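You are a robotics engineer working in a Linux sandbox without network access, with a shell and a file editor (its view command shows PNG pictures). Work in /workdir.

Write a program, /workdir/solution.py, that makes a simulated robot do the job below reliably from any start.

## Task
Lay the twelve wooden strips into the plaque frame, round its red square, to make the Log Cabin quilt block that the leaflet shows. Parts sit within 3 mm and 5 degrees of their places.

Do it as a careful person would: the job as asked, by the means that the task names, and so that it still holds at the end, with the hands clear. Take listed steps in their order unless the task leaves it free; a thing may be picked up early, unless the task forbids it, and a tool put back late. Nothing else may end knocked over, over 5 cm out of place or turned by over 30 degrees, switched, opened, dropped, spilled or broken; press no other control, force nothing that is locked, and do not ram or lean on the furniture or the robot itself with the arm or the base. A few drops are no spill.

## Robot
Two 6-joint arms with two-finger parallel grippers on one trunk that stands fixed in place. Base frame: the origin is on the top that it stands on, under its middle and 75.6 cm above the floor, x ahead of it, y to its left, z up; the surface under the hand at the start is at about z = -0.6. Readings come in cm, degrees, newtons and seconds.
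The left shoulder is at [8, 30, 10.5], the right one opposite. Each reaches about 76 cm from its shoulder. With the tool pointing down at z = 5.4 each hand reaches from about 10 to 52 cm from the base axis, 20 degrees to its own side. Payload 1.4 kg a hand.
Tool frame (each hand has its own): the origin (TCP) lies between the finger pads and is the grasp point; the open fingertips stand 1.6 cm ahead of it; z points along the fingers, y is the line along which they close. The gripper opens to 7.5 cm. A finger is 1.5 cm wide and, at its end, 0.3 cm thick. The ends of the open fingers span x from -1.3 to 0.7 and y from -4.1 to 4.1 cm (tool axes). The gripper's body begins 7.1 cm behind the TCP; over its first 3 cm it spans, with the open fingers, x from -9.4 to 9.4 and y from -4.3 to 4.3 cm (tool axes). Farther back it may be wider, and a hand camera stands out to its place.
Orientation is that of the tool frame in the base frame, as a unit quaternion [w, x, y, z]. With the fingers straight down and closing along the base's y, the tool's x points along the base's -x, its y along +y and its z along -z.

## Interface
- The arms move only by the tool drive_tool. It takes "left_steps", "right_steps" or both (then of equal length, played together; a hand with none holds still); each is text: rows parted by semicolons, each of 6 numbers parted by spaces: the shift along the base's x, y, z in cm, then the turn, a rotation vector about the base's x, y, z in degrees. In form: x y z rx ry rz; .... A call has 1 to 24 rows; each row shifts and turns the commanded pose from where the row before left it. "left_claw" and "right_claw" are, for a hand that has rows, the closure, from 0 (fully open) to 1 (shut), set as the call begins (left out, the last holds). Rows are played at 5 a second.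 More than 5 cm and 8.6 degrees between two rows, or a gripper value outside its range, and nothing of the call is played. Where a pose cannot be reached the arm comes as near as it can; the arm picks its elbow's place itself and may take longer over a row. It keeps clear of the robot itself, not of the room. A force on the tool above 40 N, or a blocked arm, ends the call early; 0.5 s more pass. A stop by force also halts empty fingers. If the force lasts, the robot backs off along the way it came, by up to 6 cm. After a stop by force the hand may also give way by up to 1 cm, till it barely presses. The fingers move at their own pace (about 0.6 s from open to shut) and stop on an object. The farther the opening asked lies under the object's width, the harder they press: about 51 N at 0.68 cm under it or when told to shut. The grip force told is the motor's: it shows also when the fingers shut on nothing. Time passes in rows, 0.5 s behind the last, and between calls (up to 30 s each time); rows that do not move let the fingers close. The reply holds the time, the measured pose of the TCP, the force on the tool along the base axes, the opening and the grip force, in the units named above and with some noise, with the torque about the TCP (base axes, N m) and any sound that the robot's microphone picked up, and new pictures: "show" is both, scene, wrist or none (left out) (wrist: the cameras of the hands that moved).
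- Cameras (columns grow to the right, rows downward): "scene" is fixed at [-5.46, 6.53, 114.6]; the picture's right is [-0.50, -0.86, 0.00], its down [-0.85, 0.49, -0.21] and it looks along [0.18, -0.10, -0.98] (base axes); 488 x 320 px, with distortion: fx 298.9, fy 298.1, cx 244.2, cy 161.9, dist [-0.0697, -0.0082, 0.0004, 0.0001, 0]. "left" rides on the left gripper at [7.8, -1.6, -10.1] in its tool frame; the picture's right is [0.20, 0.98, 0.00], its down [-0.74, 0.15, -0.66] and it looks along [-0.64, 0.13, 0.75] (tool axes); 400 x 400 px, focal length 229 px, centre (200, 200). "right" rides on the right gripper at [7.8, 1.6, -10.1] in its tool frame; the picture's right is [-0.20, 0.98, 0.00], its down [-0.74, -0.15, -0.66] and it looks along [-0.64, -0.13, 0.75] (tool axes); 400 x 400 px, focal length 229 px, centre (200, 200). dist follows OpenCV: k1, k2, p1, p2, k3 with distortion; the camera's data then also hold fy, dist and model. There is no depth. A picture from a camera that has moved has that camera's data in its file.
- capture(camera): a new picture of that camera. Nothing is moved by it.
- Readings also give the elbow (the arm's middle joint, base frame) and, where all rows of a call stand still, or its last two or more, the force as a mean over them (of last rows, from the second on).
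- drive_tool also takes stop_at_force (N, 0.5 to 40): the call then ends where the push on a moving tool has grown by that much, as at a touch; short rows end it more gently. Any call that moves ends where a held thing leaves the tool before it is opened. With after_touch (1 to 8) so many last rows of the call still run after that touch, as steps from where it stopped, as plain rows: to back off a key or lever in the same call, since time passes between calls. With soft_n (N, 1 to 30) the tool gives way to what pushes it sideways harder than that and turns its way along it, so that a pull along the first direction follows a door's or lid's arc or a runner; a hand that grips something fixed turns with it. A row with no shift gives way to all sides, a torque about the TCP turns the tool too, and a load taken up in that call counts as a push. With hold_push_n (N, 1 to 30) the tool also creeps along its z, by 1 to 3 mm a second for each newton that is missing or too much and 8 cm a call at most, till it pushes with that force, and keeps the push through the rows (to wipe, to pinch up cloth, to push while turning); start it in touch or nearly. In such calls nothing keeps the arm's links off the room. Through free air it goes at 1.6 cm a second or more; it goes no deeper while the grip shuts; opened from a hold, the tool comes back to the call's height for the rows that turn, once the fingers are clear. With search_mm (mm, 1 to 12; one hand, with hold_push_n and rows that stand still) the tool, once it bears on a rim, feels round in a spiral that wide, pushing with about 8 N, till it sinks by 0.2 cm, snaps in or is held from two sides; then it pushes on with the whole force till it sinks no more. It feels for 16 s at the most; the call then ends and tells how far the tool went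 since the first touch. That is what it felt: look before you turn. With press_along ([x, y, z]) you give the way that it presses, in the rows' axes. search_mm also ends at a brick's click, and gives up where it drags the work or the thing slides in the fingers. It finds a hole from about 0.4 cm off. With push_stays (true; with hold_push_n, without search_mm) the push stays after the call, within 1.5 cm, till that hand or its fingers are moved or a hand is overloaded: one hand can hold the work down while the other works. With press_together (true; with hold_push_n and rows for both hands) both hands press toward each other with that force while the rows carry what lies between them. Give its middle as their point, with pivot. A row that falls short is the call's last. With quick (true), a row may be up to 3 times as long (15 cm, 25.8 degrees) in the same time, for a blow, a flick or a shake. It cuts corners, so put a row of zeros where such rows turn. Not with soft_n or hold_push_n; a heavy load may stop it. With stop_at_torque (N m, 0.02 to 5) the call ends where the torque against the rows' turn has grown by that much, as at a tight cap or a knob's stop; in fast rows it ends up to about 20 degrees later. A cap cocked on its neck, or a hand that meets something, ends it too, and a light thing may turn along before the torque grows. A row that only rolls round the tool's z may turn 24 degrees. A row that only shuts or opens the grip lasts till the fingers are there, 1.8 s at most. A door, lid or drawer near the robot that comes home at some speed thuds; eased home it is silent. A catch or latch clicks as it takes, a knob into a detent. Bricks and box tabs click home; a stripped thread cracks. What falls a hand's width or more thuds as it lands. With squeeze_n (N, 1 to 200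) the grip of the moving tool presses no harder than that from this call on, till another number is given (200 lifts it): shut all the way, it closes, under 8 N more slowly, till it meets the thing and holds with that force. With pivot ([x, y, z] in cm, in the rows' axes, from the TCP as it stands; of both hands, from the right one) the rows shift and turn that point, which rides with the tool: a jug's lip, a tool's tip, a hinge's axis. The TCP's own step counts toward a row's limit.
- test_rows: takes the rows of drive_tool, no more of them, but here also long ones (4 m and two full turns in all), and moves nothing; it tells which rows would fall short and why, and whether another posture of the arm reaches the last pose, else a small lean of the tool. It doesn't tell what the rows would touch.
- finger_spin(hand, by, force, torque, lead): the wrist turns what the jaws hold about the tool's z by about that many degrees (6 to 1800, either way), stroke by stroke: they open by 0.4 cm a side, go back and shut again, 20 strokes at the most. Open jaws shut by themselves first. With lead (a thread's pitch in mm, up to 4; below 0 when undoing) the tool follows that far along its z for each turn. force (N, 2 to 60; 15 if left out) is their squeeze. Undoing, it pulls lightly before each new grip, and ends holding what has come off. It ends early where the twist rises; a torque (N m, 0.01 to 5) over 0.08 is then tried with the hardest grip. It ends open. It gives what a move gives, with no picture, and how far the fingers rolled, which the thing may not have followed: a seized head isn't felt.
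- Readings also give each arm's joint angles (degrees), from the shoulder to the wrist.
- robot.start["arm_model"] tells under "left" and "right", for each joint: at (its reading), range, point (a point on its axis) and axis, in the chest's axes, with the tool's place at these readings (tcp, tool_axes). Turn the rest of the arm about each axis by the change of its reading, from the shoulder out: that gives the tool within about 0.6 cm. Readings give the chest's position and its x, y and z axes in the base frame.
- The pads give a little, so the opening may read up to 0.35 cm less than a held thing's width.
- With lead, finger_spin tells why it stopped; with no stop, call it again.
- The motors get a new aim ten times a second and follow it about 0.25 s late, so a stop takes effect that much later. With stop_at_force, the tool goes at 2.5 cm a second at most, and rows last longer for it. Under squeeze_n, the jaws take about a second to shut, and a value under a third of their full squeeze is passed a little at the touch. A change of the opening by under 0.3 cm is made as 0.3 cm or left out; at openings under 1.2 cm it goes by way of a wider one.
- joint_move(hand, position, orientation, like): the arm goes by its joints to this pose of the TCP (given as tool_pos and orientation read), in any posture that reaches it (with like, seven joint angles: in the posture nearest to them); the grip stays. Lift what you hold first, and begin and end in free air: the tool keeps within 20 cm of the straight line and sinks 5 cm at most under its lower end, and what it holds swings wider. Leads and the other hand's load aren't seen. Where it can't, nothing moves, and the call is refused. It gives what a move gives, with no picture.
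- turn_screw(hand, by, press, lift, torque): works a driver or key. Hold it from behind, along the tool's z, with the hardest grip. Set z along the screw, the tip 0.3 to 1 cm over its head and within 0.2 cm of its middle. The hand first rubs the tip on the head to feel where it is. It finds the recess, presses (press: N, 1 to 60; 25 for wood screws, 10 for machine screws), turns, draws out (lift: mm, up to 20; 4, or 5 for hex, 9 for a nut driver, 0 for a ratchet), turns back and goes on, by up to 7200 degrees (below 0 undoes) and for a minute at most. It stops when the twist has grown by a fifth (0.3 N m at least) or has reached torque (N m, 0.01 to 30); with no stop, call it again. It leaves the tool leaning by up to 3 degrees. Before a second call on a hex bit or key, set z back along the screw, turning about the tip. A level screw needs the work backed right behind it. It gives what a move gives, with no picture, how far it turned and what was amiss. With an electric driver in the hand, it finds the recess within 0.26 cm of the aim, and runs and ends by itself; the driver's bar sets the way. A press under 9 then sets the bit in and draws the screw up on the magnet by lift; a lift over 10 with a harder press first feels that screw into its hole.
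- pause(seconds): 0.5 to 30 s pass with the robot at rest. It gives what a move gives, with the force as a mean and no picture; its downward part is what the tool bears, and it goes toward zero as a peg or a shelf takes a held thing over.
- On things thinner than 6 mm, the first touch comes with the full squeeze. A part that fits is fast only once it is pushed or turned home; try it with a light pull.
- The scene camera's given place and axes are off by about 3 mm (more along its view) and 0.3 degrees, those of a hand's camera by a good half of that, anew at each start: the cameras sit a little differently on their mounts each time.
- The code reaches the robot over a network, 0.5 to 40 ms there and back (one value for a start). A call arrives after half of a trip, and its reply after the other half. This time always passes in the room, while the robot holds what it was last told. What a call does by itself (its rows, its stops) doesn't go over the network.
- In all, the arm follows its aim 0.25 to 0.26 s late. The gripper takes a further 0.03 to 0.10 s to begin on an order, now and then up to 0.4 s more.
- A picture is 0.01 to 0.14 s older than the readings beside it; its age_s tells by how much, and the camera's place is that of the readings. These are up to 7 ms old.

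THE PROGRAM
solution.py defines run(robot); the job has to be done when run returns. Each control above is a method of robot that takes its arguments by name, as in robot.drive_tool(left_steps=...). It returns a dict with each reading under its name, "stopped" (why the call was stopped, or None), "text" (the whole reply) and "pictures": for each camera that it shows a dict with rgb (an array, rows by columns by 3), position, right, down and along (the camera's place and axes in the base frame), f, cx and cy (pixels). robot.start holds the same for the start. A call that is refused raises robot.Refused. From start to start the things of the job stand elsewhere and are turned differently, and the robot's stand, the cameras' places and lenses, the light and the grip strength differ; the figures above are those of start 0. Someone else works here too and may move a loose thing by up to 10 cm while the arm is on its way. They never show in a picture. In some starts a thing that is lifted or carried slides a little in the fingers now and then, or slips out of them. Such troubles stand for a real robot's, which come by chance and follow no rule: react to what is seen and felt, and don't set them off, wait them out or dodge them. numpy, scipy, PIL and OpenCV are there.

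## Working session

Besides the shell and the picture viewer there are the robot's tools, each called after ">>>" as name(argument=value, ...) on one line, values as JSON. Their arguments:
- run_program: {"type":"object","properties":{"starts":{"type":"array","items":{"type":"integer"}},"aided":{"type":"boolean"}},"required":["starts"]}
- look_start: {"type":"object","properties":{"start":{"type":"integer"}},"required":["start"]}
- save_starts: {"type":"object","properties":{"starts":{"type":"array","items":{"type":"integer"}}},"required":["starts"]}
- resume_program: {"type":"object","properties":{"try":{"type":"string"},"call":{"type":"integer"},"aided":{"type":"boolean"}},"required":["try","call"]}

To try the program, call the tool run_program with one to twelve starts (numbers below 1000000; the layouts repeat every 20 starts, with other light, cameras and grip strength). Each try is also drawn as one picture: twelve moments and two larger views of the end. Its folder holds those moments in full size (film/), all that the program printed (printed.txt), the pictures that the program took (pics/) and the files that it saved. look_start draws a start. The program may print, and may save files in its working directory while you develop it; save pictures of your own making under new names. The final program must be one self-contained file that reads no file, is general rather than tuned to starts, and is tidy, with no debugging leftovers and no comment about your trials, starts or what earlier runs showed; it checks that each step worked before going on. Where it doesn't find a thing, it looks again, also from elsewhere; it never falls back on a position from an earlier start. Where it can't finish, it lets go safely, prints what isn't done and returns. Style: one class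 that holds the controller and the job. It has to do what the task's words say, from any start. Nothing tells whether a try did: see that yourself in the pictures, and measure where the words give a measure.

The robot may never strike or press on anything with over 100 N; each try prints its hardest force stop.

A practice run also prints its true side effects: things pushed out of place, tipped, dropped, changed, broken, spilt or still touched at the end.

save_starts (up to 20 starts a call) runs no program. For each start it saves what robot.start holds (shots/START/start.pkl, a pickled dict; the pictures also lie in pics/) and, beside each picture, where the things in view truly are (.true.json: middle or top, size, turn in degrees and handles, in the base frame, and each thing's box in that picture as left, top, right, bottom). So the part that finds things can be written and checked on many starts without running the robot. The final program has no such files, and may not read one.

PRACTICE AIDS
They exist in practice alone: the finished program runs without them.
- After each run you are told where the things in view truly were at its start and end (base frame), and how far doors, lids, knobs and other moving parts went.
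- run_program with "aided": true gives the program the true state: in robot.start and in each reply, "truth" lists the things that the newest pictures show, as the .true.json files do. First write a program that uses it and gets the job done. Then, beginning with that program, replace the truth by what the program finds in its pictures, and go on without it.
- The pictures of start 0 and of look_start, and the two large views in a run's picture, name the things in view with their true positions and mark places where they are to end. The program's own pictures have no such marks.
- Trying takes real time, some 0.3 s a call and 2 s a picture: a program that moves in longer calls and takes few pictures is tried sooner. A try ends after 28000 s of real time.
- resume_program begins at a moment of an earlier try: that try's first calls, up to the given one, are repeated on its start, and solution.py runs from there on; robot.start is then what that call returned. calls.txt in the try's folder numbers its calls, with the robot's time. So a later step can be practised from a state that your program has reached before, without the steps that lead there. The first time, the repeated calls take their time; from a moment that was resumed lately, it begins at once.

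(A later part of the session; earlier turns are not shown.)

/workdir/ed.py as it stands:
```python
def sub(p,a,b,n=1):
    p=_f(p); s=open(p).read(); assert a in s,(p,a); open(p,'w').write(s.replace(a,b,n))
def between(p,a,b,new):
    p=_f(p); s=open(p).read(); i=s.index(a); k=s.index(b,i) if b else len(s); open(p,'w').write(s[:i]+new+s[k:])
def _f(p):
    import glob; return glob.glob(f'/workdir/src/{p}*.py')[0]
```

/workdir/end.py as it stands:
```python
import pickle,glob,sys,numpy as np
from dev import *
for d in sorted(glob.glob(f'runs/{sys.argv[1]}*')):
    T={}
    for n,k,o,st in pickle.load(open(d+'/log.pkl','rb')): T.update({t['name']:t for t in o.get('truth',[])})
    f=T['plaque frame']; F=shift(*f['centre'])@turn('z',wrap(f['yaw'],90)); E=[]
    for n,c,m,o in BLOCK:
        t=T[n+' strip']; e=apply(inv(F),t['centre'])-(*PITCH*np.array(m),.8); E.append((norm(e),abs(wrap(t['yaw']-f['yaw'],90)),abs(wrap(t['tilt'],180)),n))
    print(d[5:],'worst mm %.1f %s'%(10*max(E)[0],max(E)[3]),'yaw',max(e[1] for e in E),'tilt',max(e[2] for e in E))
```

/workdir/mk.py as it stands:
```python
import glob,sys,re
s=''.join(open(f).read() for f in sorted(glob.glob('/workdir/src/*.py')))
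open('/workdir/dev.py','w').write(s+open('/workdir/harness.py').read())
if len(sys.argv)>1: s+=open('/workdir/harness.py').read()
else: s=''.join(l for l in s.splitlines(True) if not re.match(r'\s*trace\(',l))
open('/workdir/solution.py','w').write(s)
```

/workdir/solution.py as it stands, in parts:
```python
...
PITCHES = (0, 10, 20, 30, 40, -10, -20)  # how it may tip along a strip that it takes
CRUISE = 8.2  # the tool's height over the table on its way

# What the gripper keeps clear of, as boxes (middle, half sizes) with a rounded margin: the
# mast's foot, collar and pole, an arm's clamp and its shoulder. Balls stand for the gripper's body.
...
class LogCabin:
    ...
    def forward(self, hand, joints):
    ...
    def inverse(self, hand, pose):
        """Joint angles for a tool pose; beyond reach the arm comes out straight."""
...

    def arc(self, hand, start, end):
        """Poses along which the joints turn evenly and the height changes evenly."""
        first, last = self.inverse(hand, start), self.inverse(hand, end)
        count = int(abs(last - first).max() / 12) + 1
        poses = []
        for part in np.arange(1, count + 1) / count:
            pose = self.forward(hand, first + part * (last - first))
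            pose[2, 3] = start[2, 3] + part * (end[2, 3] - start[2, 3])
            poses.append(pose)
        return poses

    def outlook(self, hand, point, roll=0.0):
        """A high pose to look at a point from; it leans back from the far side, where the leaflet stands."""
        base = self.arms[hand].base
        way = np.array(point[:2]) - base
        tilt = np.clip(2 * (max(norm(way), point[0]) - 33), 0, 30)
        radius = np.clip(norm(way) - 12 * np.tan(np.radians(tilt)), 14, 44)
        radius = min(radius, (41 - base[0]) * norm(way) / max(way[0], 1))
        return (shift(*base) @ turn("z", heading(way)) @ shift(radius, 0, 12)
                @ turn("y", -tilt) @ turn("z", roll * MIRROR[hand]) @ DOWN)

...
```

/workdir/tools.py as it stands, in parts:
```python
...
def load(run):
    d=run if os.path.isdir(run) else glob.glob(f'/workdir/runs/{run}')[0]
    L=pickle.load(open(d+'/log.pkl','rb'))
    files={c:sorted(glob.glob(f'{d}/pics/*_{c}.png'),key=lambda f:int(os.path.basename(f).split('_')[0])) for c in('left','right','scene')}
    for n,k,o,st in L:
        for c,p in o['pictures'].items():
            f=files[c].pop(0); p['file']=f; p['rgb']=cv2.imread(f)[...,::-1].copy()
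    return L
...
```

>>> run_program(starts=[481900,66280], aided=true)

```text
start 481900: the program ran to its end; ended at 714 s after 530 calls; force stops 0; side effects: none; picture: runs/025_start481900/film.png
truly, at the start (base frame, cm): plaque frame middle [23.7, -18.2, 1.2], turned -94.0 degrees; short cream strip middle [21.9, 9.0, 1.2], turned -21.0 degrees; long cream strip middle [17.4, -43.2, 1.2], turned -126.0 degrees; short teal strip middle [2.5, 9.8, 0.4], turned 32.0 degrees; long teal strip middle [-2.3, -49.2, 0.4], turned 83.0 degrees; short yellow strip middle [34.8, -33.9, 0.9], turned -171.0 degrees; long yellow strip middle [36.7, 2.7, 1.2], turned -6.0 degrees; short blue strip middle [16.9, -36.5, 1.2], turned -6.0 degrees; long blue strip middle [30.8, -43.9, 1.2], turned -6.0 degrees; short orange strip middle [22.2, 4.2, 1.2], turned -6.0 degrees; long orange strip middle [30.2, -51.7, 1.2], turned 0.0 degrees; short purple strip middle [33.7, -3.0, 1.2], turned -6.0 degrees; long purple strip middle [33.7, 9.1, 1.2], turned -6.0 degrees; doll quilt middle [40.9, 25.3, 1.7], its own corners [[38.6, 29.2, -0.3], [30.9, 16.7, 0.9], [46.0, 15.9, -0.3], [43.3, 34.0, 0.1]], 28% lying open; second strip board middle [24.2, -43.3, 0.0], turned -96.0 degrees; first strip board middle [28.8, 3.5, 0.0], turned -96.0 degrees
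truly, at the end (base frame, cm): plaque frame middle [23.7, -18.2, 1.2], turned -94.0 degrees; short cream strip middle [23.5, -20.6, 2.0], turned -94.0 degrees; long cream strip middle [21.2, -19.2, 2.0], turned -94.0 degrees; short teal strip middle [22.7, -15.6, 2.0], turned -4.0 degrees; long teal strip middle [26.1, -18.4, 2.0], turned -94.0 degrees; short yellow strip middle [23.3, -23.0, 2.0], turned 176.0 degrees; long yellow strip middle [18.7, -19.0, 2.0], turned 85.0 degrees; short blue strip middle [22.8, -13.2, 2.0], turned -4.0 degrees; long blue strip middle [28.5, -18.6, 2.0], turned 86.0 degrees; short orange strip middle [23.1, -25.5, 2.0], turned 176.0 degrees; long orange strip middle [16.2, -18.9, 2.0], turned 86.0 degrees; short purple strip middle [22.9, -10.8, 2.0], turned -4.0 degrees; long purple strip middle [30.9, -18.8, 2.0], turned -94.0 degrees; second strip board middle [24.2, -43.3, 0.0], turned -96.0 degrees; doll quilt middle [40.9, 25.3, 1.7], its own corners [[38.6, 29.2, -0.3], [30.9, 16.7, 0.9], [46.0, 15.9, -0.3], [43.3, 34.0, 0.1]], 28% lying open; log cabin leaflet middle [52.2, -20.8, 12.8], turned -94.0 degrees
All twelve strips are in their places.

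start 66280: the program ran to its end; ended at 819 s after 603 calls; force stops 0; side effects: none; picture: runs/025_start66280/film.png
truly, at the start (base frame, cm): plaque frame middle [23.7, -18.2, 1.3], turned -94.0 degrees; short cream strip middle [21.9, 9.0, 1.3], turned -21.0 degrees; long cream strip middle [17.4, -43.2, 1.3], turned -126.0 degrees; short teal strip middle [2.5, 9.8, 0.5], turned 32.0 degrees; long teal strip middle [-2.3, -49.2, 0.5], turned 83.0 degrees; short yellow strip middle [34.8, -33.9, 1.0], turned -171.0 degrees; long yellow strip middle [36.7, 2.7, 1.3], turned -6.0 degrees; short blue strip middle [16.9, -36.5, 1.3], turned -6.0 degrees; long blue strip middle [30.8, -43.9, 1.3], turned -6.0 degrees; short orange strip middle [22.2, 4.2, 1.3], turned -6.0 degrees; long orange strip middle [30.2, -51.7, 1.3], turned 0.0 degrees; short purple strip middle [33.7, -3.0, 1.3], turned -6.0 degrees; long purple strip middle [33.7, 9.1, 1.3], turned -6.0 degrees; doll quilt middle [40.9, 25.3, 1.8], its own corners [[38.6, 29.2, -0.2], [30.9, 16.7, 1.0], [46.0, 15.9, -0.2], [43.3, 34.0, 0.2]], 28% lying open; second strip board middle [24.2, -43.3, 0.1], turned -96.0 degrees; first strip board middle [28.8, 3.5, 0.1], turned -96.0 degrees
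truly, at the end (base frame, cm): plaque frame middle [23.7, -18.2, 1.3], turned -94.0 degrees; short cream strip middle [23.4, -20.6, 2.1], turned -5.0 degrees; long cream strip middle [21.1, -19.2, 2.1], turned -95.0 degrees; short teal strip middle [22.6, -15.6, 2.1], turned -4.0 degrees; long teal strip middle [26.0, -18.4, 2.1], turned -95.0 degrees; short yellow strip middle [23.1, -23.0, 2.1], turned 175.0 degrees; long yellow strip middle [18.6, -19.0, 2.1], turned 85.0 degrees; short blue strip middle [22.8, -13.3, 2.1], turned -4.0 degrees; long blue strip middle [28.4, -18.6, 2.1], turned 85.0 degrees; short orange strip middle [23.1, -25.5, 2.1], turned 176.0 degrees; long orange strip middle [16.2, -18.9, 2.1], turned 85.0 degrees; short purple strip middle [22.9, -10.8, 2.1], turned -5.0 degrees; long purple strip middle [31.0, -18.7, 2.1], turned 85.0 degrees; second strip board middle [24.2, -43.3, 0.1], turned -96.0 degrees; doll quilt middle [40.9, 25.3, 1.8], its own corners [[38.6, 29.2, -0.2], [30.9, 16.7, 1.0], [46.0, 15.9, -0.2], [43.3, 34.0, 0.2]], 28% lying open; log cabin leaflet middle [53.3, -20.3, 12.9], turned -93.0 degrees
The short orange strip has slipped out of the fingers; looking for it.
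All twelve strips are in their places.
```

```bash
cd /workdir && export OMP_NUM_THREADS=1; python3 lc.py '025_*' 9; cat > lm.py <<'E'
import pickle,glob,sys
for r in sorted(glob.glob(f'runs/{sys.argv[1]}/log.pkl')):
    L=pickle.load(open(r,'rb')); last=None;out=[]
    for i,e in enumerate(L):
        for t in (e[2].get('truth',[]) if isinstance(e[2],dict) else []):
            if 'leaflet' in t['name']:
                c=t['centre']
                if last is None or max(abs(a-b) for a,b in zip(c,last))>.12: out.append((i,c)); last=c
    print(r[5:-8],out)
E
python3 lm.py '025_*'
```

```text
025_start481900 52.2 1.3 c115 mid [ 40 -27   9] | 1.9 c230 end [ 35 -34   3] | 1.9 c231 end [ 35 -34   3] | 2.2 c114 mid [ 38 -33  10]
025_start66280 52.2 0.7 c115 mid [ 42 -15   9] | 2.0 c250 end [ 35 -34   3] | 2.0 c249 end [ 35 -34   3] | 2.6 c248 end [ 35 -34   4]
025_start481900 [(1, [52.2, -20.8, 12.8])]
025_start66280 [(1, [52.2, -20.8, 12.9]), (115, [53.3, -20.3, 12.9])]
```

```bash
cd /workdir && cat > /tmp/e.py <<'E'
import sys; sys.path.insert(0,'/workdir')
from ed import *
between('10','    def arc(self','    def outlook(','''    def arc(self, hand, start, end):
        """Poses along which the joints and the height change evenly, drawn in where they near the leaflet."""
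        first, last, base = self.inverse(hand, start), self.inverse(hand, end), self.arms[hand].base
        count = int(abs(last - first).max() / 12) + 1
        poses = []
        for part in np.arange(1, count + 1) / count:
            pose = self.forward(hand, first + part * (last - first))
            straight = start[:3, 3] + part * (end[:3, 3] - start[:3, 3])
            ahead = max(straight[0], SWING)
            if pose[0, 3] > ahead:
                pose[:2, 3] = base + (pose[:2, 3] - base) * (ahead - base[0]) / (pose[0, 3] - base[0])
            pose[2, 3] = straight[2]
            poses.append(pose)
        return poses

''')
sub('00','''CRUISE = 8.2  # the tool's height over the table on its way
''','''CRUISE = 8.2  # the tool's height over the table on its way
SWING = 33  # how far ahead it may swing out on its way
''')
E
python3 /tmp/e.py && python3 mk.py dbg && python3 -m py_compile solution.py
```

```text
(no output)
```

>>> run_program(starts=[66280,250740,560011], aided=true)

```text
start 66280: the program ran to its end; ended at 803 s after 592 calls; force stops 0; side effects: none; picture: runs/026_start66280/film.png
truly, at the start (base frame, cm): plaque frame middle [23.7, -18.2, 1.3], turned -94.0 degrees; short cream strip middle [21.9, 9.0, 1.3], turned -21.0 degrees; long cream strip middle [17.4, -43.2, 1.3], turned -126.0 degrees; short teal strip middle [2.5, 9.8, 0.5], turned 32.0 degrees; long teal strip middle [-2.3, -49.2, 0.5], turned 83.0 degrees; short yellow strip middle [34.8, -33.9, 1.0], turned -171.0 degrees; long yellow strip middle [36.7, 2.7, 1.3], turned -6.0 degrees; short blue strip middle [16.9, -36.5, 1.3], turned -6.0 degrees; long blue strip middle [30.8, -43.9, 1.3], turned -6.0 degrees; short orange strip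 middle [22.2, 4.2, 1.3], turned -6.0 degrees; long orange strip middle [30.2, -51.7, 1.3], turned 0.0 degrees; short purple strip middle [33.7, -3.0, 1.3], turned -6.0 degrees; long purple strip middle [33.7, 9.1, 1.3], turned -6.0 degrees; doll quilt middle [40.9, 25.3, 1.8], its own corners [[38.6, 29.2, -0.2], [30.9, 16.7, 1.0], [46.0, 15.9, -0.2], [43.3, 34.0, 0.2]], 28% lying open; second strip board middle [24.2, -43.3, 0.1], turned -96.0 degrees; first strip board middle [28.8, 3.5, 0.1], turned -96.0 degrees
truly, at the end (base frame, cm): plaque frame middle [23.7, -18.2, 1.3], turned -94.0 degrees; short cream strip middle [23.5, -20.6, 2.1], turned -4.0 degrees; long cream strip middle [21.2, -19.2, 2.1], turned -94.0 degrees; short teal strip middle [22.6, -15.7, 2.1], turned -4.0 degrees; long teal strip middle [26.1, -18.4, 2.1], turned -94.0 degrees; short yellow strip middle [23.2, -23.1, 2.1], turned 176.0 degrees; long yellow strip middle [18.7, -19.1, 2.1], turned 85.0 degrees; short blue strip middle [22.8, -13.3, 2.1], turned -4.0 degrees; long blue strip middle [28.5, -18.6, 2.1], turned 86.0 degrees; short orange strip middle [23.1, -25.5, 2.1], turned 176.0 degrees; long orange strip middle [16.3, -18.8, 2.1], turned 86.0 degrees; short purple strip middle [23.0, -10.8, 2.1], turned -5.0 degrees; long purple strip middle [30.9, -18.7, 2.1], turned -94.0 degrees; second strip board middle [24.2, -43.3, 0.1], turned -96.0 degrees; doll quilt middle [40.9, 25.3, 1.8], its own corners [[38.6, 29.2, -0.2], [30.9, 16.7, 1.0], [46.0, 15.9, -0.2], [43.3, 34.0, 0.2]], 28% lying open; log cabin leaflet middle [52.2, -20.8, 12.9], turned -94.0 degrees
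All twelve strips are in their places.

start 250740: the program ran to its end; ended at 761 s after 574 calls; force stops 0; side effects: none; picture: runs/026_start250740/film.png
truly, at the start (base frame, cm): plaque frame middle [22.2, 17.2, 0.9], turned -94.0 degrees; short cream strip middle [20.4, 44.4, 0.9], turned -21.0 degrees; long cream strip middle [15.9, -7.9, 0.9], turned -126.0 degrees; short teal strip middle [1.0, 45.1, 0.1], turned 32.0 degrees; long teal strip middle [-3.8, -13.8, 0.1], turned 83.0 degrees; short yellow strip middle [33.3, 1.4, 0.5], turned -171.0 degrees; long yellow strip middle [35.2, 38.0, 0.9], turned -6.0 degrees; short blue strip middle [15.4, -1.2, 0.9], turned -6.0 degrees; long blue strip middle [29.3, -8.6, 0.9], turned -6.0 degrees; short orange strip middle [20.7, 39.5, 0.9], turned -6.0 degrees; long orange strip middle [28.7, -16.4, 0.9], turned 0.0 degrees; short purple strip middle [32.2, 32.3, 0.9], turned -6.0 degrees; long purple strip middle [32.2, 44.4, 0.9], turned -6.0 degrees; log cabin leaflet middle [50.7, 14.5, 12.5], turned -94.0 degrees; first strip board middle [27.3, 38.8, -0.4], turned -96.0 degrees; second strip board middle [22.7, -7.9, -0.4], turned -96.0 degrees
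truly, at the end (base frame, cm): plaque frame middle [22.2, 17.2, 0.9], turned -94.0 degrees; short cream strip middle [22.0, 14.8, 1.7], turned 175.0 degrees; long cream strip middle [19.7, 16.2, 1.7], turned -95.0 degrees; short teal strip middle [21.1, 19.7, 1.7], turned -5.0 degrees; long teal strip middle [24.5, 16.9, 1.7], turned -95.0 degrees; short yellow strip middle [21.7, 12.3, 1.7], turned 175.0 degrees; long yellow strip middle [17.2, 16.3, 1.7], turned -95.0 degrees; short blue strip middle [21.2, 22.1, 1.7], turned 175.0 degrees; long blue strip middle [26.9, 16.7, 1.7], turned -95.0 degrees; short orange strip middle [21.5, 9.8, 1.7], turned -5.0 degrees; long orange strip middle [14.7, 16.5, 1.7], turned 85.0 degrees; short purple strip middle [21.5, 24.5, 1.7], turned -5.0 degrees; long purple strip middle [29.5, 16.6, 1.7], turned -94.0 degrees; first strip board middle [27.3, 38.8, -0.4], turned -96.0 degrees; doll quilt middle [39.4, 60.7, 1.3], its own corners [[37.1, 64.5, -0.7], [29.4, 52.0, 0.5], [44.5, 51.2, -0.7], [41.8, 69.4, -0.3]], 28% lying open; second strip board middle [22.7, -7.9, -0.4], turned -96.0 degrees
All twelve strips are in their places.

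start 560011: the program ran to its end; ended at 717 s after 557 calls; force stops 0; side effects: none; picture: runs/026_start560011/film.png
truly, at the start (base frame, cm): plaque frame middle [32.0, -17.0, 0.9], turned -95.0 degrees; short cream strip middle [24.3, -0.1, 0.9], turned 90.0 degrees; long cream strip middle [37.8, -32.0, 0.9], turned -93.0 degrees; short teal strip middle [11.5, 10.9, 0.1], turned 26.0 degrees; long teal strip middle [5.8, -45.3, 0.1], turned 15.0 degrees; short yellow strip middle [45.3, -33.9, 0.9], turned -98.0 degrees; long yellow strip middle [44.9, 5.5, 0.9], turned -5.0 degrees; short blue strip middle [22.8, -35.5, 0.9], turned 142.0 degrees; long blue strip middle [37.5, -41.5, 0.9], turned -11.0 degrees; short orange strip middle [30.3, 6.7, 0.9], turned -5.0 degrees; long orange strip middle [32.1, -47.7, 0.9], turned -10.0 degrees; short purple strip middle [37.6, -2.3, 0.9], turned -180.0 degrees; long purple strip middle [41.8, 11.8, 0.9], turned -5.0 degrees; doll quilt middle [48.8, 28.1, 1.3], its own corners [[46.5, 32.0, -0.7], [38.9, 19.3, 0.5], [54.0, 18.8, -0.7], [51.1, 36.9, -0.2]], 28% lying open; second strip board middle [33.4, -40.4, -0.3], turned -93.0 degrees; log cabin leaflet middle [60.3, -19.5, 12.5], turned -95.0 degrees
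truly, at the end (base frame, cm): plaque frame middle [32.0, -17.0, 0.9], turned -95.0 degrees; short cream strip middle [31.7, -19.4, 1.7], turned 85.0 degrees; long cream strip middle [29.4, -18.0, 1.7], turned -95.0 degrees; short teal strip middle [30.9, -14.5, 1.7], turned -5.0 degrees; long teal strip middle [34.3, -17.3, 1.7], turned -95.0 degrees; short yellow strip middle [31.4, -21.9, 1.7], turned 175.0 degrees; long yellow strip middle [26.9, -17.8, 1.7], turned -95.0 degrees; short blue strip middle [31.1, -12.1, 1.7], turned 175.0 degrees; long blue strip middle [36.7, -17.5, 1.7], turned 85.0 degrees; short orange strip middle [31.2, -24.4, 1.7], turned -5.0 degrees; long orange strip middle [24.5, -17.6, 1.7], turned 85.0 degrees; short purple strip middle [31.3, -9.6, 1.7], turned 174.0 degrees; long purple strip middle [39.2, -17.6, 1.7], turned -95.0 degrees; second strip board middle [33.4, -40.4, -0.3], turned -93.0 degrees; doll quilt middle [48.8, 28.1, 1.3], its own corners [[46.5, 32.0, -0.7], [38.9, 19.3, 0.5], [54.0, 18.8, -0.7], [51.1, 36.9, -0.2]], 28% lying open; first strip board middle [37.0, 6.2, -0.3], turned -95.0 degrees
All twelve strips are in their places.
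```

```bash
cd /workdir && export OMP_NUM_THREADS=1; python3 lc.py '026_*' 19;python3 lc.py '026_*' 19 mid; python3 lm.py '026_*'; python3 end.py 026 | cut -c1-200; grep -h '!!' runs/026*/trace.txt | cut -c1-200 | head; python3 - <<'E'
import pickle,glob
for r in sorted(glob.glob('/workdir/runs/026*/log.pkl')):
    L=pickle.load(open(r,'rb'))
    print(r,[(i,e[2]['stopped']) for i,e in enumerate(L) if e[0]=='drive_tool' and (e[2]['stopped'] or 'out of reach' in e[2]['text'] or 'leant' in e[2]['text'])],sum('fall short' in str(e[2]) for e in L if e[0]=='test_rows'))
E
python3 mk.py; python3 -m py_compile solution.py; grep -n '.\{121,\}\|trace\|truth' solution.py
```

```text
026_start250740 50.7 2.0 c298 end [33  2  3] | 2.0 c297 end [33  2  3] | 2.0 c296 end [33  2  3] | 2.0 c295 end [33  2  3]
026_start560011 60.3 4.4 c245 end [ 45 -34   3] | 4.4 c241 end [ 45 -34   3] | 4.4 c242 end [ 45 -34   3] | 4.5 c246 end [ 45 -34   3]
026_start66280 52.2 2.0 c251 end [ 35 -34   3] | 2.0 c252 end [ 35 -34   3] | 2.7 c250 end [ 35 -34   4] | 3.1 c247 end [ 35 -34   5]
026_start250740 50.7 5.3 c33 mid [ 39 -10  13] | 5.4 c215 mid [33  6  9] | 5.6 c222 mid [33  9  9] | 5.6 c248 mid [33  6  9]
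026_start560011 60.3 8.7 c519 mid [ 38 -19   8] | 11.2 c460 mid [ 40 -10   4] | 11.2 c369 mid [ 36 -18   8] | 13.0 c326 mid [ 31 -23   7]
026_start66280 52.2 5.5 c348 mid [ 33 -36   8] | 6.0 c400 mid [ 32 -41   8] | 6.0 c185 mid [ 33 -28   8] | 6.1 c173 mid [ 33 -28   8]
026_start250740 [(0, [50.7, 14.5, 12.5])]
026_start560011 [(0, [60.3, -19.5, 12.5])]
026_start66280 [(1, [52.2, -20.8, 12.9])]
026_start250740 worst mm 2.5 long blue yaw 1.0 tilt 0.0
026_start560011 worst mm 2.0 long blue yaw 1.0 tilt 0.0
026_start66280 worst mm 1.6 short yellow yaw 1.0 tilt 0.0
/workdir/runs/026_start250740/log.pkl [] 4
/workdir/runs/026_start560011/log.pkl [] 2
/workdir/runs/026_start66280/log.pkl [] 0
656:            lean = np.sqrt(np.trace(slope @ self.doubt @ slope.T)) * 0.7 + 0.5
1159:        return step_between(np.eye(4), max((off @ twin for twin in strip.twins), key=np.trace))
```

```bash
cd /workdir && cp -r src src_027 && cp solution.py solution_027.py; grep -c . solution.py; grep -n "import\|open(" solution.py
```

```text
1239
6:from itertools import islice, product
7:from types import SimpleNamespace
9:import cv2
10:import numpy as np
11:from numpy.linalg import inv, norm
12:from scipy.ndimage import maximum_filter1d
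13:from scipy.spatial.transform import Rotation
```

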